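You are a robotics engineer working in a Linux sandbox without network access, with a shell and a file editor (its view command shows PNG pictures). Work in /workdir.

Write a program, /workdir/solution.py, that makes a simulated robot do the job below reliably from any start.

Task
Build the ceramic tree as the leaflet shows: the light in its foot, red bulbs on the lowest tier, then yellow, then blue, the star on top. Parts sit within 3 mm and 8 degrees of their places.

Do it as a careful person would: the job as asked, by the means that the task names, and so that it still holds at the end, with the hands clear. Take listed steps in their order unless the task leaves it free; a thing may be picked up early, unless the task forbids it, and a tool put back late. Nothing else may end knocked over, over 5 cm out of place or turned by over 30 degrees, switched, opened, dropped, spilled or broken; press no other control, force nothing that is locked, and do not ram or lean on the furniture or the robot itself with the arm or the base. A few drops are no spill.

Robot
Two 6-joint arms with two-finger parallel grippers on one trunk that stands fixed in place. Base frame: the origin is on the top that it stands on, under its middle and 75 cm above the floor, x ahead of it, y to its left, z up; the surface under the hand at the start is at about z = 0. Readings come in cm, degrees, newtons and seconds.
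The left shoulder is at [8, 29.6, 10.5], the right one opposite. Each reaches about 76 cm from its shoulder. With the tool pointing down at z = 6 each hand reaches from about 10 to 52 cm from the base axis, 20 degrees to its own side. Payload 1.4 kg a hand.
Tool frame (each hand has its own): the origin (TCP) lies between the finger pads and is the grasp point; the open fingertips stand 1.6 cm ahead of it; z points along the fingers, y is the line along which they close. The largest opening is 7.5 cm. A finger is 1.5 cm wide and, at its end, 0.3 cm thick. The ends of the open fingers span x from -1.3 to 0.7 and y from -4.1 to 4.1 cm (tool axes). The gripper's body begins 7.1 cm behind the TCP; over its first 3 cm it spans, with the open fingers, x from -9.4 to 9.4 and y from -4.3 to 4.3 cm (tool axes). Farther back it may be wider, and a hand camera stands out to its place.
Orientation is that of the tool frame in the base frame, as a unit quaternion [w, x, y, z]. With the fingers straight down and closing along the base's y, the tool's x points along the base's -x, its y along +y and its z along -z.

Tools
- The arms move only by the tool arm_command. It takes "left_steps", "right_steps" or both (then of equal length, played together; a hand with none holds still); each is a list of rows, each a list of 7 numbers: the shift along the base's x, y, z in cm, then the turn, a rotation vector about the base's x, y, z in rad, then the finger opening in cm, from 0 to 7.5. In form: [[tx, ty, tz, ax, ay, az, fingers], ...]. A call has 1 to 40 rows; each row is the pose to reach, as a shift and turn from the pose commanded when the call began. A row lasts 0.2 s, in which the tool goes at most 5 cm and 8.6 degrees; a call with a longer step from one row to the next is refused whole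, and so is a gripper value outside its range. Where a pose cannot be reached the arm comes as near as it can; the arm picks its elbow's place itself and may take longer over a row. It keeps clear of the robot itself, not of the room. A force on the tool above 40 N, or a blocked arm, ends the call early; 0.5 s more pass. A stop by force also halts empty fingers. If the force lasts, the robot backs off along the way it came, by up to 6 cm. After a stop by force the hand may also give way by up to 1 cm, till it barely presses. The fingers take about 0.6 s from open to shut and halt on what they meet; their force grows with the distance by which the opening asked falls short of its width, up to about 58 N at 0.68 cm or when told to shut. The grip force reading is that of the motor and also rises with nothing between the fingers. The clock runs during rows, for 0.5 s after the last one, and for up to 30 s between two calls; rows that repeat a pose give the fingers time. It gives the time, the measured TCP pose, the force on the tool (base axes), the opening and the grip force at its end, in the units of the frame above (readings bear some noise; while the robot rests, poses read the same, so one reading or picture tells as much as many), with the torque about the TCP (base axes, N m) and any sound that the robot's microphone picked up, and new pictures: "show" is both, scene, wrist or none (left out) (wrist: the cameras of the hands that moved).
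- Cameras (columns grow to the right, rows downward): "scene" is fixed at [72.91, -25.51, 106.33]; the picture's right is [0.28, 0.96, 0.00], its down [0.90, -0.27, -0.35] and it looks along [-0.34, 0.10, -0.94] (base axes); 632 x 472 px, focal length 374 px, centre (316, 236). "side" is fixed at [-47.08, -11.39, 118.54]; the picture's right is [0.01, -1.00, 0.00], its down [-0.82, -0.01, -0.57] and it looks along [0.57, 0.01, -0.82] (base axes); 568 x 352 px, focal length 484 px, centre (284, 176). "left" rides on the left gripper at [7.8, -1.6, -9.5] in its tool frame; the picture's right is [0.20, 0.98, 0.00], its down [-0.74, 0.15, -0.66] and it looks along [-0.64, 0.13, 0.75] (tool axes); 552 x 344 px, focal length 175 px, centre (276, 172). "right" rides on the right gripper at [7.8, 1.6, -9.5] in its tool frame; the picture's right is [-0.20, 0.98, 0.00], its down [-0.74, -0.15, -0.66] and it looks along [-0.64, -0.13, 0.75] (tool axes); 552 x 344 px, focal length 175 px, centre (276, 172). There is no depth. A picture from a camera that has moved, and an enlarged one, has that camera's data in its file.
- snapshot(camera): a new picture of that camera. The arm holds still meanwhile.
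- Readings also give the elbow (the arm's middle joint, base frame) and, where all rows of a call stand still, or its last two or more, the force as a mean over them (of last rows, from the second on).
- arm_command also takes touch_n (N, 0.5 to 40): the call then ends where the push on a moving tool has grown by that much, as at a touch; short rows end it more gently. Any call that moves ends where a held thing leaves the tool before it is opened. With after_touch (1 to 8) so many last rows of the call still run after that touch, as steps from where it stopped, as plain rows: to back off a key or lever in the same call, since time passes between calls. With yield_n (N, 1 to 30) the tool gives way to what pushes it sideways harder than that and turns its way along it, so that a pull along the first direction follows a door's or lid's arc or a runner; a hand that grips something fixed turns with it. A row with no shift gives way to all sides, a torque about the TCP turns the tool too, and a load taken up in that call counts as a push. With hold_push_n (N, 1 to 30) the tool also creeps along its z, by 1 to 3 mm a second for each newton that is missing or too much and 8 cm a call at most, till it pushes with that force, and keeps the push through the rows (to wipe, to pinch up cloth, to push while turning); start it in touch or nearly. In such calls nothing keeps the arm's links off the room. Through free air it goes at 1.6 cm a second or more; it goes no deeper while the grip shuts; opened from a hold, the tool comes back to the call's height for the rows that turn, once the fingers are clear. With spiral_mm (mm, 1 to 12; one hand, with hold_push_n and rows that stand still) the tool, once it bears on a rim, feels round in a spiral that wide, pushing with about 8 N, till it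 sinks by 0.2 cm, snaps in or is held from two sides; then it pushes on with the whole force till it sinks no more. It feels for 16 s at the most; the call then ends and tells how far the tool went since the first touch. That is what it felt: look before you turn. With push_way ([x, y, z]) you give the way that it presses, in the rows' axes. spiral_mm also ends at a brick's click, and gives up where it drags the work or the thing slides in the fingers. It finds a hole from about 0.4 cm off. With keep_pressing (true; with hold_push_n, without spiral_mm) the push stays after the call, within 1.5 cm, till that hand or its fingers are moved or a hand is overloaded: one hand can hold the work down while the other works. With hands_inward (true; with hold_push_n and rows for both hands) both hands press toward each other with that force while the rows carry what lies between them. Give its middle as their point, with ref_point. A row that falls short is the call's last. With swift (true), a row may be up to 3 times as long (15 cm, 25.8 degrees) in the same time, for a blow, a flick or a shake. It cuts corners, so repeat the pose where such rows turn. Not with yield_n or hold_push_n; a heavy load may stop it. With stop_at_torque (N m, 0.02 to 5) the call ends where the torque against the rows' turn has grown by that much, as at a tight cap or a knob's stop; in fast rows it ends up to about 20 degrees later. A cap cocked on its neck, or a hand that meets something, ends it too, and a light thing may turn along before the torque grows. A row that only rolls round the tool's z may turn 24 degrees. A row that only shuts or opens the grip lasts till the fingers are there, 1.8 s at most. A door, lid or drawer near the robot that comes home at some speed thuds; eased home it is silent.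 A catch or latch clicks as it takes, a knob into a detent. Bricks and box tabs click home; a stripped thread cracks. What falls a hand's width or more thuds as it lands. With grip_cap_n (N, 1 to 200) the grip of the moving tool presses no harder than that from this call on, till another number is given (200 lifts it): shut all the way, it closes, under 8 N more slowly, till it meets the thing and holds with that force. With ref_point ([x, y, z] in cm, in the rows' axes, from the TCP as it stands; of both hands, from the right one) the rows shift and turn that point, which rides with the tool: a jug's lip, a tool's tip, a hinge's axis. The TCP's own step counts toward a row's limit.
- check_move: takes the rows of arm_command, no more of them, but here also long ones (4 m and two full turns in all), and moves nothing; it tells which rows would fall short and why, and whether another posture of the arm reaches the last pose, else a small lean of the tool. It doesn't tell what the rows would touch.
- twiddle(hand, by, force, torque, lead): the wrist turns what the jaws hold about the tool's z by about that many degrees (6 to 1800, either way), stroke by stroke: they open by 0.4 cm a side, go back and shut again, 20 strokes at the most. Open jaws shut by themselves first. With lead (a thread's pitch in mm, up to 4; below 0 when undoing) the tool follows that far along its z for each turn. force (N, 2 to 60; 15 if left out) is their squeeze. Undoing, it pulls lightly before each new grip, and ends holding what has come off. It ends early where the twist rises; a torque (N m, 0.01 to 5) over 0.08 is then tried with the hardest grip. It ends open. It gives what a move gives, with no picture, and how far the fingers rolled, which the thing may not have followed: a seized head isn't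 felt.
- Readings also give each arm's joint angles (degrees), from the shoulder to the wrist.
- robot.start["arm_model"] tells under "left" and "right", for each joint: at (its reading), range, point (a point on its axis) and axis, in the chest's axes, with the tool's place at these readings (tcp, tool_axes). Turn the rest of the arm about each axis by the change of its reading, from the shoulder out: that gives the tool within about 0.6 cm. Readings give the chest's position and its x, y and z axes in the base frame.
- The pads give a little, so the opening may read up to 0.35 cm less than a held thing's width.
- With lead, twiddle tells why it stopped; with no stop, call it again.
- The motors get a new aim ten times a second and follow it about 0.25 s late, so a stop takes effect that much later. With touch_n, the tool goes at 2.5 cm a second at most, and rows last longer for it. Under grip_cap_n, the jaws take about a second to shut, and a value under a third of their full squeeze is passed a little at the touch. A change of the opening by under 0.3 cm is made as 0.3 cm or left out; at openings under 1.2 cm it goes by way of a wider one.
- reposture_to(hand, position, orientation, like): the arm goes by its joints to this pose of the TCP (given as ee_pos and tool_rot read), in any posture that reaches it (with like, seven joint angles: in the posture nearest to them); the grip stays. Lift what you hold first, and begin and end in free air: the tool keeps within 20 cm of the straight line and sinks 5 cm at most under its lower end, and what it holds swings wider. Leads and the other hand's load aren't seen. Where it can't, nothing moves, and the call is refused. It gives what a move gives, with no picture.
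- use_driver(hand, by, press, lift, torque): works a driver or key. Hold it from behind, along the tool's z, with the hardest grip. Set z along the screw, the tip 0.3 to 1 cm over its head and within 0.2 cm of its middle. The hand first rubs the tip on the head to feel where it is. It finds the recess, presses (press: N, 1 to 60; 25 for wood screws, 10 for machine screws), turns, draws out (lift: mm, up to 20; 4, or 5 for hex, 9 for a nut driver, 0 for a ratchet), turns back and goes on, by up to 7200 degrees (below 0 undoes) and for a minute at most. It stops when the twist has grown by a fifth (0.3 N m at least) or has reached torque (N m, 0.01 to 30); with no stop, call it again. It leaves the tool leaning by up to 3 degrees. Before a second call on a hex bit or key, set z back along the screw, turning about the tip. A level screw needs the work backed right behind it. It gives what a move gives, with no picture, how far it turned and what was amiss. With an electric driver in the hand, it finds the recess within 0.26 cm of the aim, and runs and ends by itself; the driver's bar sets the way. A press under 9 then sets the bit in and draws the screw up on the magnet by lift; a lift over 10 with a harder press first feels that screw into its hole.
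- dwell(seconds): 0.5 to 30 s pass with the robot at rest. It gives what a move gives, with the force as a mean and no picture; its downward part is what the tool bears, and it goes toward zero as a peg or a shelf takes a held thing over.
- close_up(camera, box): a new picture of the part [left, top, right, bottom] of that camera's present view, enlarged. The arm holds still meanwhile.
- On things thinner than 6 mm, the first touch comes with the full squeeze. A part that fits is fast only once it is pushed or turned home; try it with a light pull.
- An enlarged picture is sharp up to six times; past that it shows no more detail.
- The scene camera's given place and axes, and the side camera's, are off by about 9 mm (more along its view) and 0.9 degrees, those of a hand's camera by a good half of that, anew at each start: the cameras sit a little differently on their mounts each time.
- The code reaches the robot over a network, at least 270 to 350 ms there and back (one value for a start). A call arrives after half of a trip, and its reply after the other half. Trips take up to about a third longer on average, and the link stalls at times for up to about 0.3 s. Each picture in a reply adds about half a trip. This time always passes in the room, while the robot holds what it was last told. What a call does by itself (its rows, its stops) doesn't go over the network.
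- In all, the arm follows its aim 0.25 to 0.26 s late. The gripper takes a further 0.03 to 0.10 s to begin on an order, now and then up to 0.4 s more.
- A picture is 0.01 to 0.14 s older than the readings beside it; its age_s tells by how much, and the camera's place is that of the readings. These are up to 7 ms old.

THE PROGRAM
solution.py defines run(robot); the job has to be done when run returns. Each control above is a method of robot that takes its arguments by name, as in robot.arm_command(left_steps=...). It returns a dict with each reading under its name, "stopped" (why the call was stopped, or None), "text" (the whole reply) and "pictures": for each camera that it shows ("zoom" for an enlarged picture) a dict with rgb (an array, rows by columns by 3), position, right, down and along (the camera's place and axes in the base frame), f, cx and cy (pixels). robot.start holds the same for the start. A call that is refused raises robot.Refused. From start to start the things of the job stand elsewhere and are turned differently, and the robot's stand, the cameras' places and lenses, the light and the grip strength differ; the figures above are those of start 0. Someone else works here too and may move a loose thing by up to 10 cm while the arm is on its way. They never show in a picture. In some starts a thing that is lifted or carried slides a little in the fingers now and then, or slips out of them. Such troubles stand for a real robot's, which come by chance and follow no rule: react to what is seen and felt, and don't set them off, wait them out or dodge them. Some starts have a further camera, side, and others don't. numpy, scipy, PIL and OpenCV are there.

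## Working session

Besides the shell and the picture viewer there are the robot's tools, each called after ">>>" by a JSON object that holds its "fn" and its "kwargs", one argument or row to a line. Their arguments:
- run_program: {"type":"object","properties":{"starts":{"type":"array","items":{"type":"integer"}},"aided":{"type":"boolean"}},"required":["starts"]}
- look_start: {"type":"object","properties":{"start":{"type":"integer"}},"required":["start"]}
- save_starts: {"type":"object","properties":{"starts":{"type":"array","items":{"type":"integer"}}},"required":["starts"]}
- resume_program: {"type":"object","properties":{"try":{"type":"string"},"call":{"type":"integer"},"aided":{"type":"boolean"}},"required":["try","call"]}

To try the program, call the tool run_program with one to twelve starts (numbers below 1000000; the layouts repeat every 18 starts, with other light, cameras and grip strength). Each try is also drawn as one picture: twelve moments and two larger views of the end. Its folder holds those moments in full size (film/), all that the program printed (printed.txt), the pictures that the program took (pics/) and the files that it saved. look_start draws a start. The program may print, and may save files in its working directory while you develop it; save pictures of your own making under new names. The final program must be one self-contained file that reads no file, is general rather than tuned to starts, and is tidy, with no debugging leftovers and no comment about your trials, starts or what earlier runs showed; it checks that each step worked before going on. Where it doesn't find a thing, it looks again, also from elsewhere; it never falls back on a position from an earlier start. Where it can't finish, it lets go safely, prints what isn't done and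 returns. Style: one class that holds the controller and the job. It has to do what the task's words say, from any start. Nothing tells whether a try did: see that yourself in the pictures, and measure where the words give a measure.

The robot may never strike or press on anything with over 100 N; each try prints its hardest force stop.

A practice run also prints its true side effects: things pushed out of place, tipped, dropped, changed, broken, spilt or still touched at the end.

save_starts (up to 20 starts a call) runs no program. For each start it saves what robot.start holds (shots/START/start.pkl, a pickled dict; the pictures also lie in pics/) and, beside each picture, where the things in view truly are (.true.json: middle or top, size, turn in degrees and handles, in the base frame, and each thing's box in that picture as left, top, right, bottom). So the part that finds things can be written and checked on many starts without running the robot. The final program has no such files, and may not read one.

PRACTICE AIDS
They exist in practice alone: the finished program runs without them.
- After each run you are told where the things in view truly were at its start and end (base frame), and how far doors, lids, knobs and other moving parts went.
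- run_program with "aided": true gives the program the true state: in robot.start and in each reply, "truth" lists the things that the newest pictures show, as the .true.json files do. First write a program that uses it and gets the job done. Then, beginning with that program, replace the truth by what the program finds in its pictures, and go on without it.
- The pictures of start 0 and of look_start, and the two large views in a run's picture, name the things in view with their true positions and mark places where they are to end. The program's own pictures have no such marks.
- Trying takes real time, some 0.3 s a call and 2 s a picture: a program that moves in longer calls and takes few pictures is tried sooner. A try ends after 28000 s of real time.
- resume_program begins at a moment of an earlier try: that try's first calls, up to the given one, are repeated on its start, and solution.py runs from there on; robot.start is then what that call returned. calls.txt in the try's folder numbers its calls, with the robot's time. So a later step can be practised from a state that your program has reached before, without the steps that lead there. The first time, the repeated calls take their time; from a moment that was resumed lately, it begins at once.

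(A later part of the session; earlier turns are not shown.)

```bash
cd /workdir; cat dev/p7_plan.py dev/p8_hands.py
```

```text
    # ------------------------------------------------------------ planning

    @staticmethod
    def turns_for(pose, period):
        """The turns about its own axis at which a part at a pose can be gripped."""
        return np.arange(0, 2 * np.pi - DEG, period or (np.pi if pose[2, 2] < 0.5 else TURNS[1]))

    def grips(self, part, poses, gape, focus):
        """The cost of having the hand on a part at some poses, by arm, tilt and pose."""
        tools = grasp(part, poses, TILTS.reshape(-1, *(poses.ndim - 2) * [1]))
        return np.array([self.strain(arm, tools, part.width + gape, focus, part.depth + 3, weight=part.weight)
                         for arm in self.arms])

    def stations(self, part, host, poses, seat=None):
        """Poses at one place where a part may be put; at each it may be turned in all the ways that look alike."""
        final = seat is not None
        turns = TURNS[::6] if final and part.period else self.turns_for(poses[0], part.period)
        seats = poses[:, None] @ turn(2, turns)
        places = self.world(host) @ seats
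        focus = places[0, 0, :3, 3] + Z * (part.depth + 0.3) if host and part.radius < 2.5 else None
        costs = np.max([self.grips(part, places @ turn(2, key * part.period), part.parting if final else GAPE, focus)
                        .min(-1) for key in range(part.keys if final else 1)], 0)
        end_on = 3 * np.exp(-(TILTS / DEG + 39) ** 2 / 18 ** 2) * (part.pegged and host is not None)
        return [SimpleNamespace(host=host, seats=seats[k], seat=seat, focus=focus, costs=costs[..., k] + end_on,
                                onward=0.0 if final else np.inf) for k in range(len(poses))]

    def seatings(self, arm, station):
        """The cost of each way in which the part can be turned at a station, held as it is."""
        part = arm.held.model
        poses = shift(z=0.4) @ self.world(station.host) @ station.seats @ inverse(arm.held.pose)
        return self.strain(arm, poses, part.width + part.parting, station.focus, part.depth + 1.5, weight=part.weight)

    def free_spots(self, radius, moving):
        """Bare places of the table among those where things have stood, with the room around each."""
        spots = GROUND[self.on_table(GROUND, radius + 2)]
        edges = ConvexHull(self.places).equations
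        spots = spots[(spots[:, :2] @ edges[:, :2].T + edges[:, 2]).max(1) < 2]
        obstacles = [(self.world(thing), thing.solids) for thing in self.things if thing is not moving]
        obstacles += [(np.eye(4), STAND)] + [(arm.frames[0], LIMBS[0]) for arm in self.arms]
        room = np.min([gaps(spots[:, None], np.zeros(1), *pair, radius + 6) for pair in obstacles], 0) - radius
        return spots[room > 1.5, :2], room[room > 1.5]

    def reaches(self, spots):
        """For each arm how far some spots on the table lie from its base."""
        return np.array([length(spots - arm.base[:2, 3]) for arm in self.arms])

    def unhandiness(self, spots):
        """For each arm how ill some spots suit it to work at: too near, too far or too close to the stand."""
        return ((self.reaches(spots) - 35) / 5.5) ** 2 + (np.maximum(28 - length(spots), 0) / 4) ** 2

    def stops(self, thing):
        """Places where a part may wait to be taken in another way or by the other hand."""
        part, board, stops = thing.model, self.one('board'), []
        rests = part.rests[part.rests[:, 2, 2] < 0.5] if part.pegged else part.rests
        if board and part.pegged:
            others = np.array([self.world(other)[:3, 3] for other in self.things if other not in (thing, board)])
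            for hole in shift(*board.model.holes[::2].T, BOARD_TOP - part.depth):
                if length(others - (board.pose @ hole)[:3, 3]).min() > 3:
                    stops += self.stations(part, board, hole[None])
        if len(rests):
            spots, room = self.free_spots(max(part.radius, 3.0), thing)
            costs = np.array([(1, 0), (0, 1), (1, 1)]) @ self.unhandiness(spots) - room
            for k in np.unique(np.argsort(costs)[:, :2]):
                stops += self.stations(part, None, shift(*spots[k]) @ rests)
        return stops

    def first_grips(self, thing):
        """The cost of taking a part where it is, by arm and tilt; past failures shuffle the choice."""
        pose, part = self.world(thing), thing.model
        costs = self.grips(part, pose @ turn(2, self.turns_for(pose, part.period)), GAPE, self.top_of(thing)).min(-1)
        return costs + thing.failures * (1 + 2 * self.dice.random(costs.shape))

    def legs(self, thing, stations):
        """For each station the cheapest way of bringing a part there."""
        if thing.parent in self.arms:
            ways = [(self.seatings(thing.parent, station).min(), thing.parent, None) for station in stations]
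        else:
            totals = self.first_grips(thing) + [station.costs for station in stations]
            best = [np.unravel_index(total.argmin(), total.shape) for total in totals]
            ways = [(total.min(), self.arms[arm], TILTS[tilt]) for total, (arm, tilt) in zip(totals, best)]
        return [SimpleNamespace(thing=thing, station=station, cost=cost + station.onward, arm=arm, tilt=tilt)
                for station, (cost, arm, tilt) in zip(stations, ways)]

    def plan(self, things, goals):
        """The first leg of the cheapest way from one of some parts to one of some stations, or None.

        A part that has failed to go in as it is held is put down first.
        """
        direct = cheapest(leg for thing in things for leg in self.legs(thing, goals))
        stuck = things[0].parent in self.arms and things[0].failures > 1
        if direct and direct.cost < 2 * LEG and not stuck:
            return direct
        stops = self.stops(things[0])
        for _ in range(3):
            ahead = np.min([station.costs + station.onward for station in goals + stops], 0)
            for stop in stops:
                stop.onward = LEG + (stop.costs + ahead).min()
        relayed = cheapest(leg for thing in things for leg in self.legs(thing, stops)) if stops else None
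        return relayed if relayed and stuck else cheapest((direct, relayed))

    # ------------------------------------------------------------ picking and placing

    def steer(self, arm, move, goal, look, tolerance):
        """Moves to the pose that goal() gives and corrects by sight till the tool is there."""
        for attempt in range(7):
            move(arm, goal())
            if not look():
                raise RuntimeError(f'the {arm.name} hand has lost sight of its work')
            miss = goal()[:3, 3] - arm.pose[:3, 3]
            if length(miss[:2]) < tolerance + 0.02 * attempt and abs(miss[2]) < 0.12 + tolerance + 0.04 * attempt:
                return
        raise RuntimeError(f'the {arm.name} arm does not come to its aim')

    def pick(self, arm, thing, tilt):
        """Takes a part, lifts it and sees how it sits in the fingers."""
        part, opening = thing.model, min(7.5, thing.model.width + GAPE)

        def look():
            return self.look(arm, [thing], self.outline_points(thing), 1.2)

        for attempt in range(3):
            pose = self.world(thing)
            turns = self.turns_for(pose, part.period)
            poses = grasp(part, pose @ turn(2, turns), tilt)
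            cost = self.strain(arm, poses, opening, self.top_of(thing), 3)
            cost += 0.3 * Rotation.from_matrix((inverse(arm.pose) @ poses)[:, :3, :3]).magnitude()
            if not np.isfinite(cost.min()):
                raise RuntimeError(f'the {thing.kind} cannot be gripped that way')
            self.nudge(thing, turns[cost.argmin()] * np.eye(6)[2])
            above = self.highest(arm, poses[cost.argmin()], 6)
            if attempt and length(twist_of(inverse(arm.pose) @ above) * (8, 8, 8, 1, 1, 1)) < 2.5:
                break
            self.travel(arm, above, opening)
            if not self.look(arm, [thing]) and not look():
                self.lose(thing)
                self.look(arm, [])
                raise RuntimeError(f'the {thing.kind} is not where it was')
        clear = self.top_of(thing)[2] - above[2, 3] + 7.4
        for move, height, tolerance in ((self.slide, clear, 0.3), (self.alight, 0.0, 0.13)):
            self.steer(arm, move, lambda: self.highest(arm, grasp(part, self.world(thing), tilt), height), look,
                       tolerance)
        self.grip(arm, part.force)
        if not -0.5 < arm.width - part.width < 0.2 + 0.1 * part.width:
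            self.release(arm, opening)
            raise RuntimeError(f'the fingers have missed the {thing.kind}')
        self.take_over(arm, thing)
        self.lift(arm, 6)
        look()

    def tug(self, tier):
        """Pulls in a tier that stands too far for a grip: a rolled hand, its camera off the table, pinches a socket."""
        arm = self.arms[self.reaches(tier.pose[:2, 3]).argmin()]
        heading = np.arctan2(*(tier.pose - arm.base)[1::-1, 3])
        away = turn(2, heading)[:3, 0]
        swings, tilts, rolls = np.mgrid[-30:31:7.5, 45:66:2.5, -45:46:7.5].reshape(3, -1) * DEG
        holds = attitude(heading + swings, tilts) @ turn(2, rolls) @ shift(-FINGER[0, 1], 0, -FINGER[0, 0])
        for _ in range(2):
            poses = shift(*apply(tier.pose, tier.model.sockets).T[:2], 1.2)[:, None] @ holds
            cost = self.strain(arm, poses, 2.4, room=-0.15) + 12 * rolls ** 2
            cost[joint_margin(solve_joints(arm.base, shift(*0.4 * away) @ poses)) < 3 * DEG] = np.inf
            for pulled in (TUG / 2, TUG):
                left = np.isfinite(cost)
                cost[left] += self.strain(arm, shift(*-pulled * away) @ poses[left], 2.4, room=-0.15)
            if not np.isfinite(cost.min()):
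                raise LookupError(f'the {tier.kind} is out of reach')
            hold = inverse(tier.pose) @ poses.reshape(-1, 4, 4)[cost.argmin()]
            self.travel(arm, shift(*3 * (Z - away)) @ tier.pose @ hold, 2.4)
            self.look(arm, [tier])
        self.steer(arm, self.slide, lambda: shift(*0.5 * Z - 1.5 * away) @ tier.pose @ hold,
                   lambda: self.look(arm, [tier], self.outline_points(tier), 1.2), 0.2)
        self.follow(arm, solve_joints(arm.base, shift(*np.outer(away, np.arange(-1.5, 0.4, 0.3))) @ shift(z=-1.8)
                                      @ tier.pose @ hold), free=False)
        self.grip(arm, 20)
        self.attempt(self.slide, arm, shift(*0.8 * Z - TUG * away) @ arm.pose, 0.8, False)
        self.release(arm, 2.4)
        self.lift(arm, 6)
        self.lose(tier)
        self.look(arm, [])

    def put(self, arm, station):
        """Brings the held part to a station, lets it go there and makes sure that it sits."""
        thing, part, host = arm.held, arm.held.model, station.host
        keyed, error = part.keys > 1 and station.seat is not None, np.zeros(3)
        for attempt in range(8 if keyed else 5):
            if keyed or not attempt:
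                seat = self.approach(arm, station, not attempt)
            height = self.lower(arm, host, seat, error)
            if height < 0.2 + (0.22 if part.pegged else 0.1) * part.depth + 0.03 * attempt:
                break
            self.lift(arm, 1.2)
            self.loosen(thing, slack(part, 2, 0.04))
            error = np.r_[self.dice.normal(size=2) * 0.05 * (attempt // part.keys), 0]
            if keyed:
                self.nudge(thing, part.period * np.eye(6)[2])
            elif part.pegged and height > part.depth - 0.4:
                ray = self.world(thing)[:3, 3] - self.world(arm.camera)[:3, 3]
                error[:2] += np.clip(0.7 * ray[:2] / ray[2] * (part.depth - 0.07 - height), -0.17, 0.17)
        else:
            raise RuntimeError(f'the {thing.kind} does not go into its place')
        self.hand_over(thing, host, seat)
        self.release(arm, part.width + part.parting)
        self.lift(arm, part.height - part.grip + 2)
        self.confirm(arm, thing, seat)
        thing.seat = station.seat

    def approach(self, arm, station, first):
        """Brings the held part over a station, turned the handiest way; gives its seat there."""
        thing, part, host = arm.held, arm.held.model, station.host
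        depth = part.depth if host else 0.0
        cost = self.seatings(arm, station)
        if not np.isfinite(cost.min()):
            raise RuntimeError(f'the {thing.kind} cannot be put down as it is held')
        seat = station.seats[cost.argmin()]
        if host and first and part.radius > 2.5:
            self.look_past(arm, host, shift(z=depth + 4) @ self.world(host) @ seat @ inverse(thing.pose))
        self.travel(arm, self.highest(arm, self.world(host) @ seat @ inverse(thing.pose), depth + 4))
        if host:
            self.behold(arm, self.work(thing, host), self.work_points(thing, host, seat))
        return seat

    def look_past(self, arm, host, pose):
        """Sees the host from a place beside a pose over it, where the wide part in the hand doesn't hide it."""
        camera, part = arm.camera, arm.held.model
        offsets = np.concatenate([turn(2, TURNS[::2])[:, :3, 0] * (part.radius + room) for room in (2, 5, 9)])
        dips = np.array([0, 20])[:, None] * DEG
        poses = shift(*offsets.T) @ pose @ turn(1, dips)
        marks = apply(inverse(poses @ camera.pose), self.outline_points(host)[::5])
        hand = [(self.relation(camera, body)[0], body.solids) for body in (arm, arm.held)]
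        free = cast(np.zeros(3), marks.reshape(-1, 3), hand)[0].reshape(marks.shape[:-1]) > length(marks)
        shown = free & in_frame(camera.picture, project(camera.picture, marks), 15)
        cost = self.strain(arm, poses, part.width) + 0.3 * length(offsets) + 8 * dips - 20 * shown.mean(-1)
        if np.isfinite(cost.min()):
            self.travel(arm, poses.reshape(-1, 4, 4)[cost.argmin()])
            self.behold(arm, [host, arm.held], np.vstack([self.outline_points(host), self.outline_points(arm.held)]))

    def behold(self, arm, targets, points):
        """Makes sure of the held part and of its host, which is sought anew if it has gone."""
        if self.look(arm, targets, points, 3) or self.look(arm, targets):
            return
        if len(targets) > 1 and self.look(arm, targets[1:]):
            self.refind(targets[0])
        raise RuntimeError(f'the {arm.name} hand does not see its work')

    @staticmethod
    def work(thing, host):
        """What has to show while a part is steered; a wide one hides its host."""
        return [host, thing] if host and thing.model.radius < 2.5 else [thing]

    def work_points(self, thing, host, seat):
        """What a picture has to hold while a part is steered to a seat."""
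        around = apply(self.world(host) @ seat, [(x, y, thing.model.depth) for x in (-3, 3) for y in (-3, 3)])
        return np.vstack([self.outline_points(thing), around])

    def lower(self, arm, host, seat, error):
        """Steers the held part over a seat, allowing for an error of the eye, and lowers it.

        Gives the height above the seat at which it has come to a stand.
        """
        thing = arm.held
        depth = thing.model.depth if host else 0.0

        def look():
            return self.look(arm, self.work(thing, host), self.work_points(thing, host, seat), 1.2) or host is None

        def height():
            return self.world(thing)[2, 3] - (self.world(host) @ seat)[2, 3]

        def hover():
            return shift(*Z * (depth + 0.45) - error) @ self.world(host) @ seat @ inverse(thing.pose)

        self.steer(arm, self.alight if host else self.slide, hover, look, 0.07 if host else 0.5)
        self.probe(thing, host, seat, 'aligned')
        self.slide(arm, shift(z=-height() - 0.2) @ arm.pose, 0.3, free=False)
        self.probe(thing, host, seat, 'down')
        return height()

    def confirm(self, arm, thing, seat):
        """Sees that a part just let go of sits where it should."""
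        if not self.look(arm, [thing], self.outline_points(thing), 2) and not self.inspect(thing):
            self.lose(thing)
            raise RuntimeError(f'the {thing.kind} has not stayed in its place')
        self.probe(thing, thing.parent, seat, 'released')
        offset = twist_of(inverse(thing.pose) @ seat)
        if length(offset[:2]) > 7 * DEG or length(offset[3:]) > (0.4 if thing.parent else 1.0):
            raise RuntimeError(f'the {thing.kind} does not sit right')
        self.pin(thing, seat)
```

```bash
cd /workdir; cat dev/p9_job.py; cat dev/harness.py
```

```text
    # ------------------------------------------------------------ the job

    def refind(self, thing):
        """Seeks a host that is not where it was; a bare one is forgotten and found like any other part."""
        root = self.root(thing)
        if not any(guest.seat is not None for guest in self.guests(root)):
            return self.lose(root)
        for double in [other for other in self.things if other.kind == root.kind and other is not root]:
            self.forget(double)
        self.loosen(root, self.resting_spread(root, 4.0, 30))
        for arm in self.arms:
            self.park(arm)
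        for view in self.close_ups(thing, 2.5):
            self.locate(view, thing)
        self.inspect(thing)

    def close_ups(self, thing, zoom):
        """Enlarged pictures of a thing from the fixed cameras."""
        for camera in self.cameras:
            if camera.parent is None:
                middle = project(camera.picture, apply(inverse(camera.pose), [self.top_of(thing)]))[0]
                yield self.shoot(camera, middle, zoom)

    def empty_seats(self, kind, host_kind):
        host = self.one(host_kind)
        taken = [guest.seat for guest in self.guests(host) if guest.kind == kind] if host else []
        return [seat for seat in range(len(MODELS[host_kind].seats[kind])) if seat not in taken]

    def undone(self):
        return [step for step in STEPS if self.empty_seats(*step)]

    def next_leg(self, kind, host):
        held = [arm.held for arm in self.arms if arm.held]
        goals = [goal for seat in self.empty_seats(kind, host.kind)
                 for goal in self.stations(MODELS[kind], host, host.model.seats[kind][[seat]], seat)]
        return self.plan(held or self.loose(kind), goals)

    def advance(self, kind, host_kind):
        """Carries one part one leg of its way toward a seat of this step."""
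        host = self.one(host_kind)
        for arm in self.arms:
            if arm.held and arm.held.kind != kind:
                return self.set_aside(arm)
        if host is None or not self.loose(kind):
            return self.search(kind if host else host_kind)
        leg = self.resiting(host) or self.next_leg(kind, host) or self.making_way(kind, host)
        if leg is None:
            for thing in self.loose(kind):
                if kind.endswith('tier') and thing.parent is None and self.reaches(thing.pose[:2, 3]).min() > 68:
                    return self.tug(thing)
            self.look_anew(kind)
            raise LookupError(f'no {kind} can be brought to its place')
        leg.thing.failures += 1
        if leg.arm.held is None:
            self.pick(leg.arm, leg.thing, leg.tilt)
        self.put(leg.arm, leg.station)
        leg.thing.failures -= 1

    def making_way(self, kind, host):
        """The leg that takes away a loose part which keeps those of a kind from their seats, or None."""
        if any(arm.held for arm in self.arms):
            return None
        spots = np.array([self.world(thing)[:3, 3] for thing in self.loose(kind) + [host]])
        others = [thing for other in set(KIT[1:]) - {kind} for thing in self.loose(other)]
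        for other in sorted(others, key=lambda thing: length(spots - self.world(thing)[:3, 3]).min())[:5]:
            self.things.remove(other)
            blocks = self.next_leg(kind, host) is not None
            self.things.append(other)
            stops = self.stops(other) if blocks else []
            for stop in stops:
                place = (self.world(stop.host) @ stop.seats[0])[:3, 3]
                stop.onward = max(0.0, 22 - length(spots - place).min()) ** 2 / 5
            if leg := cheapest(self.legs(other, stops) if stops else ()):
                return leg
        return None

    def look_anew(self, kind):
        """Forgets the loose parts of a kind and looks at their places from close by, in case they were misread."""
        for thing in [thing for thing in self.loose(kind) if thing.parent not in self.arms]:
            point = self.top_of(thing)
            arm = self.visit(point, (20, 26, 34))
            self.lose(thing)
            if arm:
                self.look(arm, [], [point], 3 + 2 * thing.model.radius)

    def resiting(self, foot):
        """The leg that takes a bare foot from an unhandy place to one where the hands get all around the tree."""
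        if foot.parent or self.guests(foot) or foot.failures > 1 or any(arm.held for arm in self.arms):
            return None
        present = self.unhandiness(foot.pose[:2, 3]).min()
        if present < LEG:
            return None
        stops = self.stops(foot)
        for stop in stops:
            unhandiness = self.unhandiness(stop.seats[0, :2, 3]).min()
            stop.onward = unhandiness if unhandiness < present - LEG / 2 else np.inf
        return cheapest(self.legs(foot, stops))

    def recover(self):
        """Gets the hands free of whatever they are near, after a step that went wrong."""
        for arm in self.arms:
            if self.has_lost(arm):
                self.lose(arm.held)
                self.release(arm, 3.0)
            if self.clearances(arm, arm.joints[None], arm.width, arm.held).min() < 2:
                self.lift(arm, 4)

    def audit(self):
        """Looks the finished tree over; a bulb or the star that is gone from it has to be put in again."""
        pegs = [(thing, thing.sightings) for thing in self.things if thing.model.pegged and thing.seat is not None]
        for arm in self.arms:
            self.park(arm)
        for view in self.close_ups(self.one('medium tier'), 4):
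            self.study(view)
        for thing, sightings in pegs:
            if thing.sightings == sightings and not self.inspect(thing):
                self.lose(thing)

    def attempt(self, step, *arguments):
        """Runs a step; gives the trouble that has cut it short, or None."""
        try:
            step(*arguments)
        except (RuntimeError, LookupError, ValueError, self.robot.Refused) as trouble:
            print(f'Trouble: {trouble}.')
            return trouble
        return None

    def work_through(self):
        """Does the steps that are left, recovering from mishaps as long as there is some progress."""
        mishaps = 0
        while self.undone() and mishaps < 14:
            seated = sum(thing.seat is not None for thing in self.things)
            trouble = self.attempt(self.advance, *self.undone()[0])
            if trouble:
                self.attempt(self.recover)
            mishaps += 5 if isinstance(trouble, LookupError) else 1
            mishaps *= sum(thing.seat is not None for thing in self.things) <= seated

    def set_aside(self, arm):
        """Puts what a hand still holds in a free place."""
        stops = self.stops(arm.held)
        costs = [self.seatings(arm, stop).min() for stop in stops]
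        if not np.isfinite(costs).any():
            raise LookupError(f'there is no place for the {arm.held.kind}')
        self.put(arm, stops[np.argmin(costs)])

    def set_down(self, arm):
        """Lowers what a hand still holds straight down till it touches, and lets it go there."""
        drop = self.outline_points(arm.held)[:, 2].min() + 0.3
        self.attempt(lambda: self.follow(arm, self.line(arm, shift(z=-drop) @ arm.pose, 0.5), False, touch_n=8))
        self.lose(arm.held)
        self.release(arm, arm.width + GAPE)
        self.lift(arm, 5)

    def build(self):
        """The whole job; it ends with the hands empty and clear, and tells what is left undone."""
        self.attempt(self.explore)
        self.work_through()
        if not self.undone():
            self.attempt(self.audit)
            self.work_through()
        for arm in self.arms:
            for way in (self.set_aside, self.set_down):
                if arm.held:
                    self.attempt(way, arm)
            self.attempt(self.park, arm)
        for kind, host_kind in self.undone():
            print(f'Not done: {len(self.empty_seats(kind, host_kind))} x {kind} on the {host_kind}.')
        if not self.undone():
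            print('The tree is built.')


def run(robot):
    TreeBuilder(robot).build()
"""dev wrapper: logging, records of fits, checkpoints"""
import io,contextlib,sys,time,pickle,os,traceback,importlib.util
import numpy as np
np.set_printoptions(precision=2,suppress=True,linewidth=200)
import tree
from tree import *
class Proxy:
    def __init__(s,robot,log): s.robot=robot; s.start=robot.start; s.Refused=robot.Refused; s.n=0; s.npic=0; s.log=log; s.last=None; s.truth=None; s.t=0; s.clock=0; s.cap=1300; s.lastmove=None
    def __getattr__(s,name):
        f=getattr(s.robot,name)
        def call(**k):
            if s.n>s.cap: raise SystemError('dev cap')
            t=time.time(); r=f(**k); s.t+=time.time()-t; s.n+=1; s.last=r
            if 'truth' in r: s.truth=r['truth']
            if 'clock' in r: s.clock=r['clock']
            if name=='arm_command':
                s.lastmove=r
                for l in r['text'].split('\n'):
                    if not l.startswith(('clock','stops so far','left_','right_','chest','left joints','right joints')) and l.strip(): s.log('   TEXT',l[:200])
            return r
        return call
class Dev(TreeBuilder):
    verbose=1
    def __init__(s,robot):
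        s.f=open('dbg.txt','w',buffering=1); s.t0=time.time(); s.recs=[]; s.moves=[]; s.real=robot
        s.robot=Proxy(robot,s.log); super().__init__(s.robot)
    def log(s,*a): print('%4d %5.0f'%(s.robot.n,time.time()-s.t0),*a,file=s.f)
    def shoot(s,camera,*a,**k):
        v=super().shoot(camera,*a,**k); v.n=s.robot.n; v.fits=[]
        s.recs.append(dict(n=v.n,cam=camera.name,pic={k:v for k,v in v.picture.items() if k!='rgb'},fits=v.fits,eye=s.world(camera),
            state=[(t.kind,s.world(t)) for t in s.things],arms=[(a.reading.copy(),a.errors.copy(),a.width) for a in s.arms],truth=s.robot.last.get('truth')))
        return v
    def settle(s,view,body,sights,pose,*a):
        keep={}; fo=tree.fit_outline
        def spy(*a): keep['fit']=fo(*a); return keep['fit']
        tree.fit_outline=spy
        try: r=super().settle(view,body,sights,pose,*a)
        finally: tree.fit_outline=fo
        fit=keep['fit']; kind=getattr(body,'kind','hand')
        if fit is not None and hasattr(view,'fits'):
            ch=twist_of(inverse(sights.expected)@fit.pose); chi=ch@np.linalg.solve(sights.spread,ch)
            view.fits.append((kind,body.slot,fit.pose,r,fit.share,chi,fit.count,fit.information,sights.expected,getattr(body.parent,'name',getattr(body.parent,'kind',None))))
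        return r
    def study(s,view,targets=()):
        before=list(s.things); t=time.time(); r=super().study(view,targets)
        short=lambda k:k.replace(' bulb','').replace(' tier','')
        s.log('  pic',view.camera.name,'f%d'%view.picture['f'],' '.join('%s%s:%.2f/%.0f'%('' if f[3] else '!',short(f[0]),f[4],f[5]) for f in view.fits),'%.1fs'%(time.time()-t),
              *['+%s%s'%(short(x.kind),x.pose[:3,3].round(1)) for x in s.things if not any(x is y for y in before)],*['-%s%s'%(short(x.kind),x.pose[:3,3].round(1)) for x in before if not any(x is y for y in s.things)])
        return r
    def follow(s,arm,path,free=True,**k):
        goal=tool_pose(arm.base,path[-1]); d=goal[:3,3]-arm.pose[:3,3]; caller=sys._getframe(1).f_code.co_name
        super().follow(arm,path,free,**k)
        if caller!='route': s.log('  '+caller,d,'miss',arm.pose[:3,3]-goal[:3,3],'F',np.array(s.robot.lastmove[arm.name+'_contact_force']).round(0),'w',arm.width)
    def route(s,arm,goal,opening=None):
        t=time.time(); super().route(arm,goal,opening); s.log('  route',arm.name,arm.pose[:3,3].round(1),(arm.joints/DEG).round(0),'miss',arm.pose[:3,3]-tool_pose(arm.base,goal)[:3,3])
    def grip(s,arm,force):
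        super().grip(arm,force); s.log('  grip ->',arm.width,s.robot.lastmove[arm.name+'_grip_force'])
    def release(s,arm,opening):
        p=arm.pose[:3,3].copy(); super().release(arm,opening); s.log('  release ->',arm.width,arm.pose[:3,3]-p)
    def advance(s,*a):
        s.checkpoint()
        try: super().advance(*a)
        finally: s.close(False)
    def attempt(s,step,*a):
        with contextlib.redirect_stdout(io.StringIO()): t=super().attempt(step,*a)
        if t: s.log('MISHAP',step.__name__,type(t).__name__,t,*(traceback.format_exception(t)[-3:] if isinstance(t,(IndexError,KeyError,ValueError)) else ()))
        return t
    def plan(s,things,goals):
        t=time.time(); p=super().plan(things,goals)
        if p is None: return None
        st=p.station
        s.log('PLAN',p.thing.kind,s.world(p.thing)[:3,3].round(1),p.arm.name,'tilt %.0f cost %.1f'%(99 if p.tilt is None else p.tilt/DEG,p.cost),'->',getattr(st.host,'kind','table'),st.seat,(s.world(st.host)@st.seats[0])[:3,3].round(1),'%.1fs'%(time.time()-t))
        return p
    def resiting(s,foot):
        p=super().resiting(foot)
        if p: s.log('PLAN foot',foot.pose[:3,3].round(1),p.arm.name,'tilt %.0f cost %.1f'%(p.tilt/DEG,p.cost),'-> table',p.station.seats[0,:3,3])
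        return p
    def making_way(s,*a):
        s.log('MAKEWAY?'); p=super().making_way(*a)
        if p: s.log('PLAN makeway',p.thing.kind,p.arm.name,p.tilt/DEG,p.cost,p.station.seats[0,:3,3])
        return p
    def tug(s,t): s.log('PLAN tug',t.kind,t.pose[:3,3]); super().tug(t)
    def probe(s,thing,host,seat,tag):
        rel,_,S=s.relation(host,thing); off=s.world(thing)[:3,3]-(s.world(host)@seat)[:3,3]; rel=inverse(seat)@rel
        s.log('  REL',tag,off,'tilt',rel[:2,2]/DEG,'yaw %.1f'%(yaw_of(rel)/DEG),'sd',np.sqrt(np.diag(S))[3:],'host',s.world(host)[:3,3],'ht %.1f'%(np.arccos(min(1,s.world(host)[2,2]))/DEG))
    def search(s,*k): s.log('SEARCH',k[0] if len(k)==1 else [x for x in set(k) if len(s.loose(x))!=k.count(x)]); super().search(*k)
    def audit(s): s.checkpoint(); s.log('AUDIT'); super().audit()
    def dump(s):
        for t in s.things:
            W=s.world(t); s.log('   ',t.kind,W[:3,3],'yaw %.0f tilt %.1f'%(yaw_of(W)/DEG,np.arccos(min(1,W[2,2]))/DEG),'seen',t.sightings,'sd',np.sqrt(np.diag(s.relation(None,t)[2]))[2:5]*(57,1,1))
        for a in s.arms: s.log('   ',a.name,a.errors[:6]/DEG,'sd',np.sqrt(np.diag(s.spread))[a.slot:a.slot+6]/DEG,'base',a.errors[12:]*(57,57,57,1,1,1),'cam',twist_of(inverse(a.camera.given)@a.camera.pose)*(57,57,57,1,1,1))
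    def checkpoint(s):
        pickle.dump({k:getattr(s,k) for k in s.__dict__ if k not in('f','t0','recs','moves','real','robot')},open('ck_%d.pkl'%s.robot.n,'wb'))
    def restore(s,path):
        s.__dict__.update(pickle.load(open(path,'rb'))); s.robot.n=int(path.split('_')[-1][:-4])
        for t in s.things: t.model=MODELS[t.kind]; t.solids=t.model.solids
        for a in s.arms: a.__dict__.setdefault("lead",0.0)
    def close(s,end=True):
        if end: s.dump(); s.log('END robot time %.0f clock %.0f'%(s.robot.t,s.robot.clock))
        pickle.dump(s.recs,open('recs.pkl','wb'))
def session(robot,body,ck=None):
    D=Dev(robot)
    try:
        if ck: D.restore(ck)
        body(D)
    except Exception: D.log(traceback.format_exc()); print('EXC',traceback.format_exc().split('\n')[-2])
    finally: D.close()
```

```bash
cd /workdir; cat dev/p3_filter.py | head -230
```

```text
# ---------------------------------------------------------------- the builder

SLOTS = 56
LEG = 6.0
TUG = 6.0
ANYWHERE = 40.0
TILTS = np.arange(-90, 91, 7.5) * DEG
JOINT_OFFSET = np.array([1.2, 1.5, 1.5, 3.0, 1.5, 3.0]) * DEG
JOINT_PLAY, DRIFT = 0.12 * DEG, 0.06 * DEG
BASE_LEAN, BASE_OFFSET = turn(1, -0.8 * DEG), (0.3 * DEG, 0.5 * DEG, 0.0, 0.6, 0.6, 0.3)
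GROUND = np.array([(x, y, 1.0) for x in range(-8, 86, 4) for y in range(-72, 73, 4)])


def spread_of(tilt, yaw, across, along):
    """The covariance of a twist from deviations in degrees and cm, about and along x, y and z."""
    return np.diag([tilt * DEG, tilt * DEG, yaw * DEG, across, across, along]) ** 2


def slack(part, tilt, slide):
    """The covariance of a part that may have pivoted and slid between the fingers."""
    carry = adjoint(shift(z=part.grip + 0.4))
    return carry @ spread_of(tilt, tilt / 2 if part.period else 0.1, slide, slide) @ carry.T


def cheapest(legs):
    return min((leg for leg in legs if leg and np.isfinite(leg.cost)), key=lambda leg: leg.cost, default=None)


def picture_pose(picture):
    pose = shift(*picture['position'])
    pose[:3, :3] = Rotation.from_matrix(np.c_[picture['right'], picture['down'], picture['along']]).as_matrix()
    return pose


def reading_pose(reply, name):
    pose = shift(*reply[name + '_ee_pos'])
    pose[:3, :3] = Rotation.from_quat(np.roll(reply[name + '_tool_rot'], -1)).as_matrix()
    return pose


class TreeBuilder:
    """Keeps an estimate of the scene, steers the arms by it and does the job.

    A step that goes wrong raises RuntimeError; the job then recovers and plans anew.
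    """

    def __init__(self, robot):
        self.robot = robot
        self.spread = np.zeros((6 * SLOTS, 6 * SLOTS))
        self.arms, self.cameras, self.things = [], [], []
        self.dice = np.random.default_rng(0)
        self.places, self.last_loss = [(6.0, -30.0), (6.0, 30.0)], (30.0, 0.0)
        for name, side in (('left', 1), ('right', -1)):
            self.add_arm(name, side)
        for name, picture in robot.start['pictures'].items():
            arm = next((arm for arm in self.arms if arm.name == name), None)
            given = inverse(reading_pose(robot.start, name)) @ picture_pose(picture) if arm else picture_pose(picture)
            camera = self.add(self.cameras, given, spread_of(0.4, 0.4, 0.4, 0.8) * (1 if arm else 5), arm,
                              name=name, given=given.copy(), picture=picture, gains=white_balance(picture['rgb']))
            if arm:
                arm.camera = camera
                self.read_picture(arm, picture)

    # ------------------------------------------------------------ the estimate

    def add(self, group, pose, spread, parent=None, **traits):
        """Takes a body into the filter; its pose is told in its parent's frame."""
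        taken = {body.slot + k for body in self.arms + self.cameras + self.things for k in range(body.own.shape[1])}
        slot = min(set(range(6 * SLOTS)) - taken)
        body = SimpleNamespace(identity=object(), slot=slot, pose=pose, parent=parent, own=np.eye(6, len(spread)),
                               **traits)
        self.spread[self.span(body)] = self.spread[:, self.span(body)] = 0
        self.loosen(body, spread)
        group.append(body)
        return body

    def add_arm(self, name, side):
        """An arm's errors are lasting and passing ones of its joints, and those of its base's pose."""
        mount = shift(6.0, 30.0 * side)
        reading = solve_joints(mount, reading_pose(self.robot.start, name))
        spread = np.diag(np.r_[JOINT_OFFSET, [JOINT_PLAY] * 6, BASE_OFFSET] ** 2)
        arm = self.add(self.arms, None, spread, name=name, mount=mount, errors=np.zeros(18), reading=reading,
                       command=reading.copy(), rest=reading, sag=np.zeros(6), lead=0.0, barred=[], held=None,
                       opening=7.5, sums=np.eye(6, 7) * (0, 0, 0, 0.1, 0.1, 0.1, 0))
        self.read(arm, self.robot.start)

    def add_thing(self, kind, pose, spread):
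        return self.add(self.things, pose, spread, kind=kind, model=MODELS[kind], solids=MODELS[kind].solids,
                        seat=None, sightings=0, failures=0)

    def forget(self, thing):
        for guest in self.guests(thing):
            self.forget(guest)
        self.things.remove(thing)

    def lose(self, thing):
        """Forgets a part that has gone, but for the place from which to seek it."""
        self.last_loss = self.world(thing)[:2, 3]
        self.forget(thing)

    def guests(self, host):
        return [thing for thing in self.things if thing.parent is host]

    def root(self, thing):
        """The thing at the bottom of a stack."""
        return self.root(thing.parent) if thing.parent in self.things else thing

    def one(self, kind):
        """The best known thing of a kind, or None."""
        return max((thing for thing in self.things if thing.kind == kind), default=None,
                   key=lambda thing: (thing.seat is not None, len(self.guests(thing)), thing.sightings))

    @staticmethod
    def span(body):
        return slice(body.slot, body.slot + body.own.shape[1])

    def world(self, body):
        return np.eye(4) if body is None else self.world(body.parent) @ body.pose

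    def rates(self, body):
        """How a body's pose, in its own frame, depends on the filter's errors."""
        if body is None:
            return np.zeros((6, 6 * SLOTS))
        rates = adjoint(inverse(body.pose)) @ self.rates(body.parent)
        rates[:, self.span(body)] += body.own
        return rates

    def relation(self, frame, body):
        """A body's pose in another's frame, with its rates and its covariance."""
        pose = inverse(self.world(frame)) @ self.world(body)
        rates = self.rates(body) - adjoint(inverse(pose)) @ self.rates(frame)
        return pose, rates, rates @ self.spread @ rates.T

    def loosen(self, body, spread):
        self.spread[self.span(body), self.span(body)] += spread

    def nudge(self, body, twist):
        """Moves a body's estimate; its errors turn along with its frame."""
        step = motion(twist)
        body.pose = body.pose @ step
        back = np.kron(np.eye(2), step[:3, :3].T)
        self.spread[self.span(body)] = back @ self.spread[self.span(body)]
        self.spread[:, self.span(body)] = self.spread[:, self.span(body)] @ back.T

    def absorb(self, rates, spread, change, information):
        """The Kalman step, from the change that a picture has made to one relative pose."""
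        cross = self.spread @ rates.T
        step = cross @ np.linalg.solve(spread, change)
        self.spread -= cross @ np.linalg.solve(np.eye(6) + information @ spread, information) @ cross.T
        self.spread = (self.spread + self.spread.T) / 2
        for arm in self.arms:
            arm.errors += step[self.span(arm)]
            self.refresh(arm)
        for body in self.cameras + self.things:
            self.nudge(body, step[self.span(body)])

    def rehome(self, thing, parent, pose, kept, spread):
        """Hands a thing over to a new parent at a new pose; the kept projection of its error stays."""
        rates = kept @ self.relation(parent, thing)[1]
        self.spread[self.span(thing)] = rates @ self.spread
        self.spread[:, self.span(thing)] = self.spread @ rates.T
        thing.parent, thing.pose = parent, pose
        self.loosen(thing, spread)

    def take_over(self, arm, thing):
        """Makes a part that the fingers have closed on, and so centred, a part of the hand."""
        pose = self.relation(arm, thing)[0]
        pose[1, 3] -= apply(pose, [Z * thing.model.grip])[0, 1]
        self.rehome(thing, arm, pose, np.eye(6), slack(thing.model, 3, 0.07))
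        arm.held = thing

    def hand_over(self, thing, host, seat):
        """Takes a part that was let go of to be near its seat."""
        self.rehome(thing, host, seat, np.zeros((6, 6)), spread_of(3, 3 if thing.model.period else 0.1, 0.15, 0.3))

    def measure(self, frame, body, offset, noise):
        """Takes in that a body lies by a twist off its estimate in another's frame, true to within some noise."""
        _, rates, spread = self.relation(frame, body)
        self.absorb(rates, spread, spread @ np.linalg.solve(spread + noise, offset), np.linalg.inv(noise))

    def pin(self, thing, seat):
        """Counts on a part's being in its seat, within the play that it has there."""
        play = spread_of(2 if thing.model.pegged else 0.4, 3, 0.04 if thing.parent else 1.0, 0.03)
        self.measure(thing.parent, thing, twist_of(inverse(thing.pose) @ seat), play)

    def doubt(self, frame, body):
        """How well a body's place in another's frame is known, in cm."""
        return np.sqrt(np.trace(self.relation(frame, body)[2][3:, 3:]))

    def refresh(self, arm):
        arm.joints = arm.reading + arm.errors[:6] + arm.errors[6:12]
        arm.base = arm.mount @ BASE_LEAN @ motion(arm.errors[12:])
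        arm.frames = links(arm.base, arm.joints)
        arm.pose = arm.frames[6]
        axes = np.array([sign * frame[:3, axis] for frame, (axis, sign) in zip(arm.frames, JOINT_AXES)])
        screws = np.c_[axes, np.cross(arm.frames[:6, :3, 3], axes)].T
        arm.own = adjoint(inverse(arm.pose)) @ np.c_[screws, screws, adjoint(arm.base)]

    def track(self, arm, pose):
        """Takes in a reading of the tool; the farther a joint has moved, the less its error is known."""
        reading = solve_joints(arm.mount, pose)
        moved = abs(reading - arm.reading)
        kept = np.r_[np.ones(6), np.exp(-(moved + 0.2 * moved.max()) / (4 * DEG)), np.ones(6)]
        self.spread[self.span(arm)] *= kept[:, None]
        self.spread[:, self.span(arm)] *= kept
        self.loosen(arm, np.diag((1 - kept ** 2) * JOINT_PLAY ** 2 + (np.arange(18) < 6) * moved.max() * DRIFT ** 2))
        arm.reading, arm.errors = reading, arm.errors * kept
        self.refresh(arm)

    def read(self, arm, reply):
        arm.told, arm.width = reading_pose(reply, arm.name), reply[arm.name + '_grip_width']
        arm.solids = fingers(max(arm.width, 0.0)) + GRIPPER
        self.track(arm, arm.told)

    def read_picture(self, arm, picture):
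        """Takes in a hand camera's place, which is steadier than the tool's reading but off by a constant shift."""
        seen, rows = picture_pose(picture), np.c_[arm.told[:3, :3], np.eye(3)]
        arm.sums += rows.T @ np.c_[rows, seen[:3, 3] - arm.told[:3, 3]]
        arm.camera.given[:3, 3], offset = np.linalg.solve(arm.sums[:, :6], arm.sums[:, 6]).reshape(2, 3)
        self.track(arm, shift(*-offset) @ seen @ inverse(arm.camera.given))
```

```bash
cd /workdir; cat dev/p4_vision.py
```

```text
    # ------------------------------------------------------------ seeing

    def scene(self, frame=None, without=()):
        """All that may hide something, as (pose, solids) in a body's frame."""
        back = inverse(self.world(frame))
        scene = [(self.world(body), body.solids) for body in self.things + self.arms if body not in without]
        scene += [pair for arm in self.arms for pair in zip(arm.frames, LIMBS)] + [(np.eye(4), STAND)]
        return [(back @ pose, solids) for pose, solids in scene]

    def shoot(self, camera, centre=None, zoom=1.0):
        """A new picture, enlarged about a pixel of the camera's whole view."""
        size = np.array(camera.picture['rgb'].shape[1::-1])
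        if zoom > 1.1:
            half = size / zoom / 2
            centre = np.clip(centre, half, size - half)
            corners = [int(value) for value in np.r_[centre - half, centre + half].round()]
            picture = self.robot.close_up(camera=camera.name, box=corners)['pictures']['zoom']
        else:
            picture = self.robot.snapshot(camera=camera.name)['pictures'][camera.name]
        if camera.parent:
            self.read_picture(camera.parent, picture)
        return SimpleNamespace(camera=camera, picture=picture, planes={})

    def in_sight(self, view, points, border=0.0, without=()):
        """Which points of the world show in a picture, at least border cm from its edge."""
        local = apply(inverse(self.world(view.camera)), points)
        room = border * view.picture['f'] / np.maximum(local[:, 2:], 1.0)
        free = cast(np.zeros(3), local, self.scene(view.camera, without))[0] > length(local)
        return free & (local[:, 2] > 1) & in_frame(view.picture, project(view.picture, local), room)

    def stray(self, view, thing):
        """How far a thing may lie to the side of the line of sight on which it is expected, in cm."""
        pose, _, spread = self.relation(view.camera, thing)
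        ray = pose[:3, 3] @ pose[:3, :3] / length(pose[:3, 3])
        return np.sqrt(max(np.trace(spread[3:, 3:]) - ray @ spread[3:, 3:] @ ray, 0))

    def sights(self, view, body):
        """What a fit of a body needs: its expected pose with rates and covariance, its solids and the scene."""
        expected, rates, spread = self.relation(view.camera, body)
        distance = length(expected[:3, 3])
        ray = expected[:3, 3] @ expected[:3, :3] / distance
        size = view.picture['f'] / distance * (3.0 if body in self.arms else max(body.model.radius, 2.0))
        warp, blur = (np.hypot(0.003, 0.5 / size), 0.012) if view.camera.parent else (0.05, 0.1)
        spread = spread + spread_of(1.5 * warp / DEG, 0.25, blur, blur)
        spread[3:, 3:] += (warp * distance) ** 2 * np.outer(ray, ray)
        sharp = view.picture['f'] / distance > 15
        solids = [piece for piece in body.solids if sharp or piece.paint != 'crease']
        return SimpleNamespace(expected=expected, rates=rates, spread=spread, solids=solids,
                               scene=self.scene(view.camera, [body]))

    def settle(self, view, body, sights, pose, enough=0.62):
        """Fits a body from a pose near the true one and lets the filter learn from it.

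        True where the picture bears it out, False where it speaks against it, None where it can't tell.
        """
        fit = fit_outline(view.picture, pose, sights.expected, sights.spread, sights.solids, sights.scene)
        if fit is None:
            return None
        change = twist_of(inverse(sights.expected) @ fit.pose)
        if fit.share < 0.3 or change @ np.linalg.solve(sights.spread, change) > 40:
            return False
        if fit.share < enough:
            return None
        self.absorb(sights.rates, sights.spread, change, fit.information)
        return True

    def locate(self, view, body, enough=0.62):
        """Looks for a known body within its uncertainty; the answer is that of settle."""
        sights = self.sights(view, body)
        spread, turns = sights.spread, [0.0]
        foot = body in self.things and body.kind == 'foot'
        if spread[2, 2] > (9 * DEG) ** 2 and not foot:
            turns = np.arange(-45, 45, 11.25) * DEG
            turns = turns[(turns ** 2 < 7 * spread[2, 2]) & (abs(turns) <= body.model.period / 2 + DEG)]
            spread = spread - np.outer(spread[2], spread[2]) * (1 - (4 * DEG) ** 2 / spread[2, 2]) / spread[2, 2]
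        tries = [(*sweep_outline(view.picture, sights.expected @ turn(2, angle), spread, sights.solids,
                                 sights.scene, view.planes), angle) for angle in turns]
        pose, _, angle = max(tries, key=lambda found: found[1] - 0.01 * abs(found[2]))
        if angle:
            self.nudge(self.root(body), angle * np.eye(6)[2])
            sights = self.sights(view, body)
        found = self.settle(view, body, sights, pose, enough)
        if angle and not found:
            self.nudge(self.root(body), -angle * np.eye(6)[2])
        if found and foot:
            self.read_square(view, body, sights.scene)
        return found

    def read_square(self, view, foot, scene):
        """Learns how the foot is turned, which only its spigot shows."""
        angle = square_turn(view.picture, self.relation(view.camera, foot)[0], scene)
        if angle is not None:
            if abs(angle) > 4 * DEG:
                self.loosen(foot, spread_of(0, 30, 0, 0))
            self.measure(view.camera, foot, angle * np.eye(6)[2], spread_of(90, 1, ANYWHERE, ANYWHERE))

    def follow_up(self, view, thing):
        """Locates a thing that matters now, allowing that it may have been shifted or have slid.

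        A tier's wavy outline meets fewer edges; that is let pass where the tier is as expected.
        """
        root = self.root(thing)
        if root.parent:
            looser = [slack(root.model, 8 * size, 0.3 * size) for size in (1, 2.5)]
        else:
            looser = [self.resting_spread(root, 0.6, 2 if self.guests(root) else 12)]
        lenient = [(0, 0.45)] if thing.model.colour == 'green' else []
        for extra, enough in [(0, 0.62), *((extra, 0.62) for extra in looser), *lenient]:
            before = self.spread.copy()
            self.loosen(root, extra)
            if self.locate(view, thing, enough):
                return True
            self.spread = before
        return False

    def study(self, view, targets=()):
        """Updates all that a picture shows, big things first; tells whether the targets were found."""
        found, back = [], inverse(self.world(view.camera))
        for thing in sorted(self.things, key=lambda thing: (thing not in targets, -thing.model.bulk)):
            if thing in targets:
                found.append(self.follow_up(view, thing))
                thing.sightings += bool(found[-1])
            elif thing in self.things and thing.kind != 'leaflet':
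                self.review(view, thing, apply(back @ self.world(thing), [Z * thing.model.height / 2])[0])
        self.discover(view)
        return all(found)

    def review(self, view, thing, middle):
        """Updates a bystander, or drops it where it plainly isn't any more."""
        size = thing.model.radius * view.picture['f'] / max(middle[2], 1.0)
        if middle[2] < 3 or size < 4 or not in_frame(view.picture, project(view.picture, middle), -size):
            return
        doubt = self.stray(view, thing)
        if doubt > 0.5 + thing.model.bulk:
            return
        found = self.locate(view, thing)
        thing.sightings += bool(found)
        if found is False and thing.parent is None and not self.guests(thing):
            axis = apply(self.world(thing), np.outer((0.2, 0.6, 1.0), Z) * thing.model.height)
            if self.in_sight(view, axis, thing.model.radius + doubt, [thing]).all():
                self.forget(thing)

    @staticmethod
    def resting_spread(thing, across, yaw=12):
        """The doubt about a thing that rests somewhere, free to have moved across the table."""
        upright, leaning = thing.pose[2, 2] > 0.9, thing.pose[2, 3] > 0.3
        yaw = 0.1 if upright and not thing.model.period else yaw
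        tilt = 5 if leaning else 0.15 if thing.model.radius > 1 else 1
        carry = adjoint(inverse(thing.pose) @ shift(*thing.pose[:3, 3]))
        return carry @ spread_of(tilt, yaw, across, 0.12 if leaning else 0.02) @ carry.T

    def on_table(self, points, margin=0.0):
        """Which points lie before the wall and within an arm's length."""
        near = self.reaches(points[:, :2]).min(0) < 85
        sheet = self.one('leaflet')
        if sheet is None:
            return near
        depth = apply(inverse(sheet.pose), points)[:, 0]
        return near & (depth < WALL - margin) & (depth > WALL - TABLE_DEPTH + margin)

    def discover(self, view):
        """Takes the coloured patches that nothing known accounts for as new things."""
        for colour, mask in colour_masks(view.picture['rgb'] * view.camera.gains).items():
            hulls = [hull for hull in blobs(mask) if in_frame(view.picture, hull, 2).all()]
            for hull in hulls:
                eye = self.world(view.camera)
                pixels = (hull[::1 + len(hull) // 8] * 2 + middle_of(hull)) / 3
                rays = unproject(view.picture, pixels) @ eye[:3, :3].T
                if (rays[:, 2] > -0.15 * length(rays)).any():
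                    continue
                ground = eye[:3, 3] - rays * eye[2, 3] / rays[:, 2:]
                if not self.on_table(ground).any():
                    continue
                depth, paint = cast(eye[:3, 3], rays, self.scene(without=[self.one('board')]))
                if np.mean(depth < length(ground - eye[:3, 3])) < 0.3:
                    self.recognise(view, colour, hull)
        if self.one('board') is None and self.one('star'):
            self.find_board(view, self.one('star'))

    def guesses(self, view, colour, hull):
        """The kinds and poses whose outline is most like a patch, as (likeness, kind, pose)."""
        eye, board = self.world(view.camera), self.one('board')
        ray = eye[:3, :3] @ unproject(view.picture, middle_of(hull))
        guesses = []
        for kind, part in MODELS.items():
            for rest in part.rests if part.colour == colour else ():
                middle = apply(rest, part.tinted).mean(0)
                pose = shift(*(eye[:3, 3] + ray * (middle[2] - eye[2, 3]) / ray[2] - middle)) @ rest
                if board and kind != 'star' and gaps(pose[None, :3, 3], np.zeros(1), board.pose, board.solids[:1], 1) <= 0.01:
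                    rise = BOARD_TOP - (PEG if part.depth == PEG and rest[2, 2] > 0.9 else 0)
                    pose = shift(*(ray * rise / ray[2])) @ pose
                shadow = hull_of(project(view.picture, apply(inverse(eye) @ pose, part.tinted)))
                offset = unproject(view.picture, middle_of(shadow)) @ eye[:3, :3].T
                height = pose[2, 3] - rest[2, 3] + middle[2] - eye[2, 3]
                pose = shift(*(ray / ray[2] - offset / offset[2]) * height) @ pose
                guesses.append((likeness(hull, shadow), kind, pose))
        guesses.sort(key=lambda guess: -guess[0])
        return [guess for guess in guesses[:6] if guess[0] > max(0.5, guesses[0][0] - 0.15)]

    def recognise(self, view, colour, hull):
        back, scene, best = inverse(self.world(view.camera)), self.scene(view.camera), None
        for overlap, kind, pose in self.guesses(view, colour, hull):
            probe = SimpleNamespace(pose=pose, model=MODELS[kind])
            solids = [piece for piece in probe.model.solids if piece.paint != 'crease']
            found, score = sweep_outline(view.picture, back @ pose, self.resting_spread(probe, 0.2), solids, scene,
                                         view.planes)
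            score += overlap + 0.05 * pose[2, 2]
            if best is None or score > best[0]:
                best = score, kind, probe, found
        if best is None or len(self.things) > SLOTS - 14:
            return
        _, kind, probe, found = best
        for other in self.things:
            apart = length(self.world(other)[:3, 3] - probe.pose[:3, 3])
            if other.kind == kind and apart < 1.0 + 3 * self.stray(view, other):
                return
        thing = self.add_thing(kind, probe.pose, self.resting_spread(probe, ANYWHERE))
        sights = self.sights(view, thing)
        sights.solids = [piece for piece in sights.solids if piece.paint != 'crease']
        if not self.settle(view, thing, sights, found):
            return self.forget(thing)
        self.places.append(thing.pose[:2, 3])
        if kind == 'foot':
            self.loosen(thing, spread_of(0, 30, 0, 0))

    def find_leaflet(self, view):
        """Tries each green patch as each of the leaflet's drawings, with the sheet turned every way."""
        eye, sheet = self.world(view.camera), MODELS['leaflet']
        masks = colour_masks(view.picture['rgb'] * view.camera.gains)
        rays = [eye[:3, :3] @ unproject(view.picture, middle_of(hull)) for hull in blobs(masks['green'])]
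        poses = [shift(*(eye[:3, 3] + ray * (mark[2] - eye[2, 3]) / ray[2])) @ turn(2, np.arange(-120, 120, 3) * DEG)
                 @ shift(*-mark) for ray in rays if ray[2] < -0.1 for mark in sheet.green]
        poses = np.concatenate(poses + [shift(2 * TABLE_DEPTH)[None]])
        poses = poses[inverse(poses)[:, 0, 3] < -10]

        def share(mask, marks):
            pixels = project(view.picture, apply(inverse(eye) @ poses, marks))
            return (np.sqrt(sample(cv2.blur(np.float32(mask), (3, 3)), pixels)) * in_frame(view.picture, pixels)).mean(1)

        pale = cv2.erode(np.uint8(masks['white'] | masks['green']), np.ones((3, 3)))
        score = (share(masks['green'], sheet.green) * share(masks['white'], sheet.white)
                 * (1 - share(pale, sheet.neither)) ** 0.5)
        best = poses[score.argmax()]
        rivals = (length(poses[:, :3, 3] - best[:3, 3]) > 6) | (abs(wrap(yaw_of(poses) - yaw_of(best))) > 15 * DEG)
        if score.max() > max(0.33, 1.4 * score[rivals].max(initial=0)):
            found, _ = sweep_outline(view.picture, inverse(eye) @ best, spread_of(1.5, 3, 1.5, 0.7), sheet.solids,
                                     self.scene(view.camera), view.planes)
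            thing = self.add_thing('leaflet', best, spread_of(1.5, 12, ANYWHERE, 0.7))
            self.settle(view, thing, self.sights(view, thing), found)

    def find_board(self, view, star):
        """Seeks the pattern of holes that lies around the star."""
        board, best = MODELS['board'], (0.3, None)
        if star.parent or star.pose[2, 2] < 0.9:
            return
        back, scene = inverse(self.world(view.camera)), self.scene(view.camera)
        for angle in np.arange(-1, 2) * 10 * DEG:
            for side in (-QUARTER, QUARTER):
                pose = shift(*star.pose[:2, 3]) @ turn(2, yaw_of(star.pose) + side + angle)
                found, score = sweep_outline(view.picture, back @ pose, spread_of(0.1, 3, 0.2, 0.05), board.solids,
                                             scene, view.planes)
                if score > best[0]:
                    best = score, found, pose
        if best[1] is not None:
            thing = self.add_thing('board', best[2], spread_of(0.1, 12, ANYWHERE, 0.05))
            if not self.settle(view, thing, self.sights(view, thing), best[1]):
                return self.forget(thing)
            for other in [other for other in self.things if other.kind.endswith('bulb') and other.parent is None]:
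                if gaps(other.pose[None, :3, 3], np.zeros(1), thing.pose, board.solids[:1], 2) < 1:
                    self.forget(other)

    def survey(self):
        """Pictures of the fixed cameras that cover the table, tile by tile."""
        for camera in [camera for camera in self.cameras if camera.parent is None]:
            local = apply(inverse(camera.pose), GROUND[self.on_table(GROUND)])
            pixels = project(camera.picture, local)
            left = in_frame(camera.picture, pixels, 2) & (local[:, 2] > 0)
            zoom = np.clip(9 * np.median(local[:, 2]) / camera.picture['f'], 1.2, 4)
            half = np.array(camera.picture['rgb'].shape[1::-1]) / zoom / 2
            covers = (abs(pixels[:, None] - pixels) < 0.8 * half).all(-1)
            while left.sum() > 8:
                best = covers[:, left].sum(1).argmax()
                left &= ~covers[best]
                yield self.shoot(camera, pixels[best], zoom)

    def look(self, arm, targets, points=None, margin=1.0):
        """Studies a picture of the hand's camera, enlarged to hold some points (or the whole view)."""
        camera, centre, zoom = arm.camera, None, 1.0
        if points is not None:
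            local = apply(inverse(self.world(camera)), points)
            pixels = project(camera.picture, local)
            room = margin * camera.picture['f'] / np.maximum(local[:, 2:], 3)
            low, high = (pixels - room).min(0), (pixels + room).max(0)
            centre, zoom = (low + high) / 2, min(4.0, *(camera.picture['rgb'].shape[1::-1] / (high - low)))
        return self.study(self.shoot(camera, centre, zoom), targets)
```

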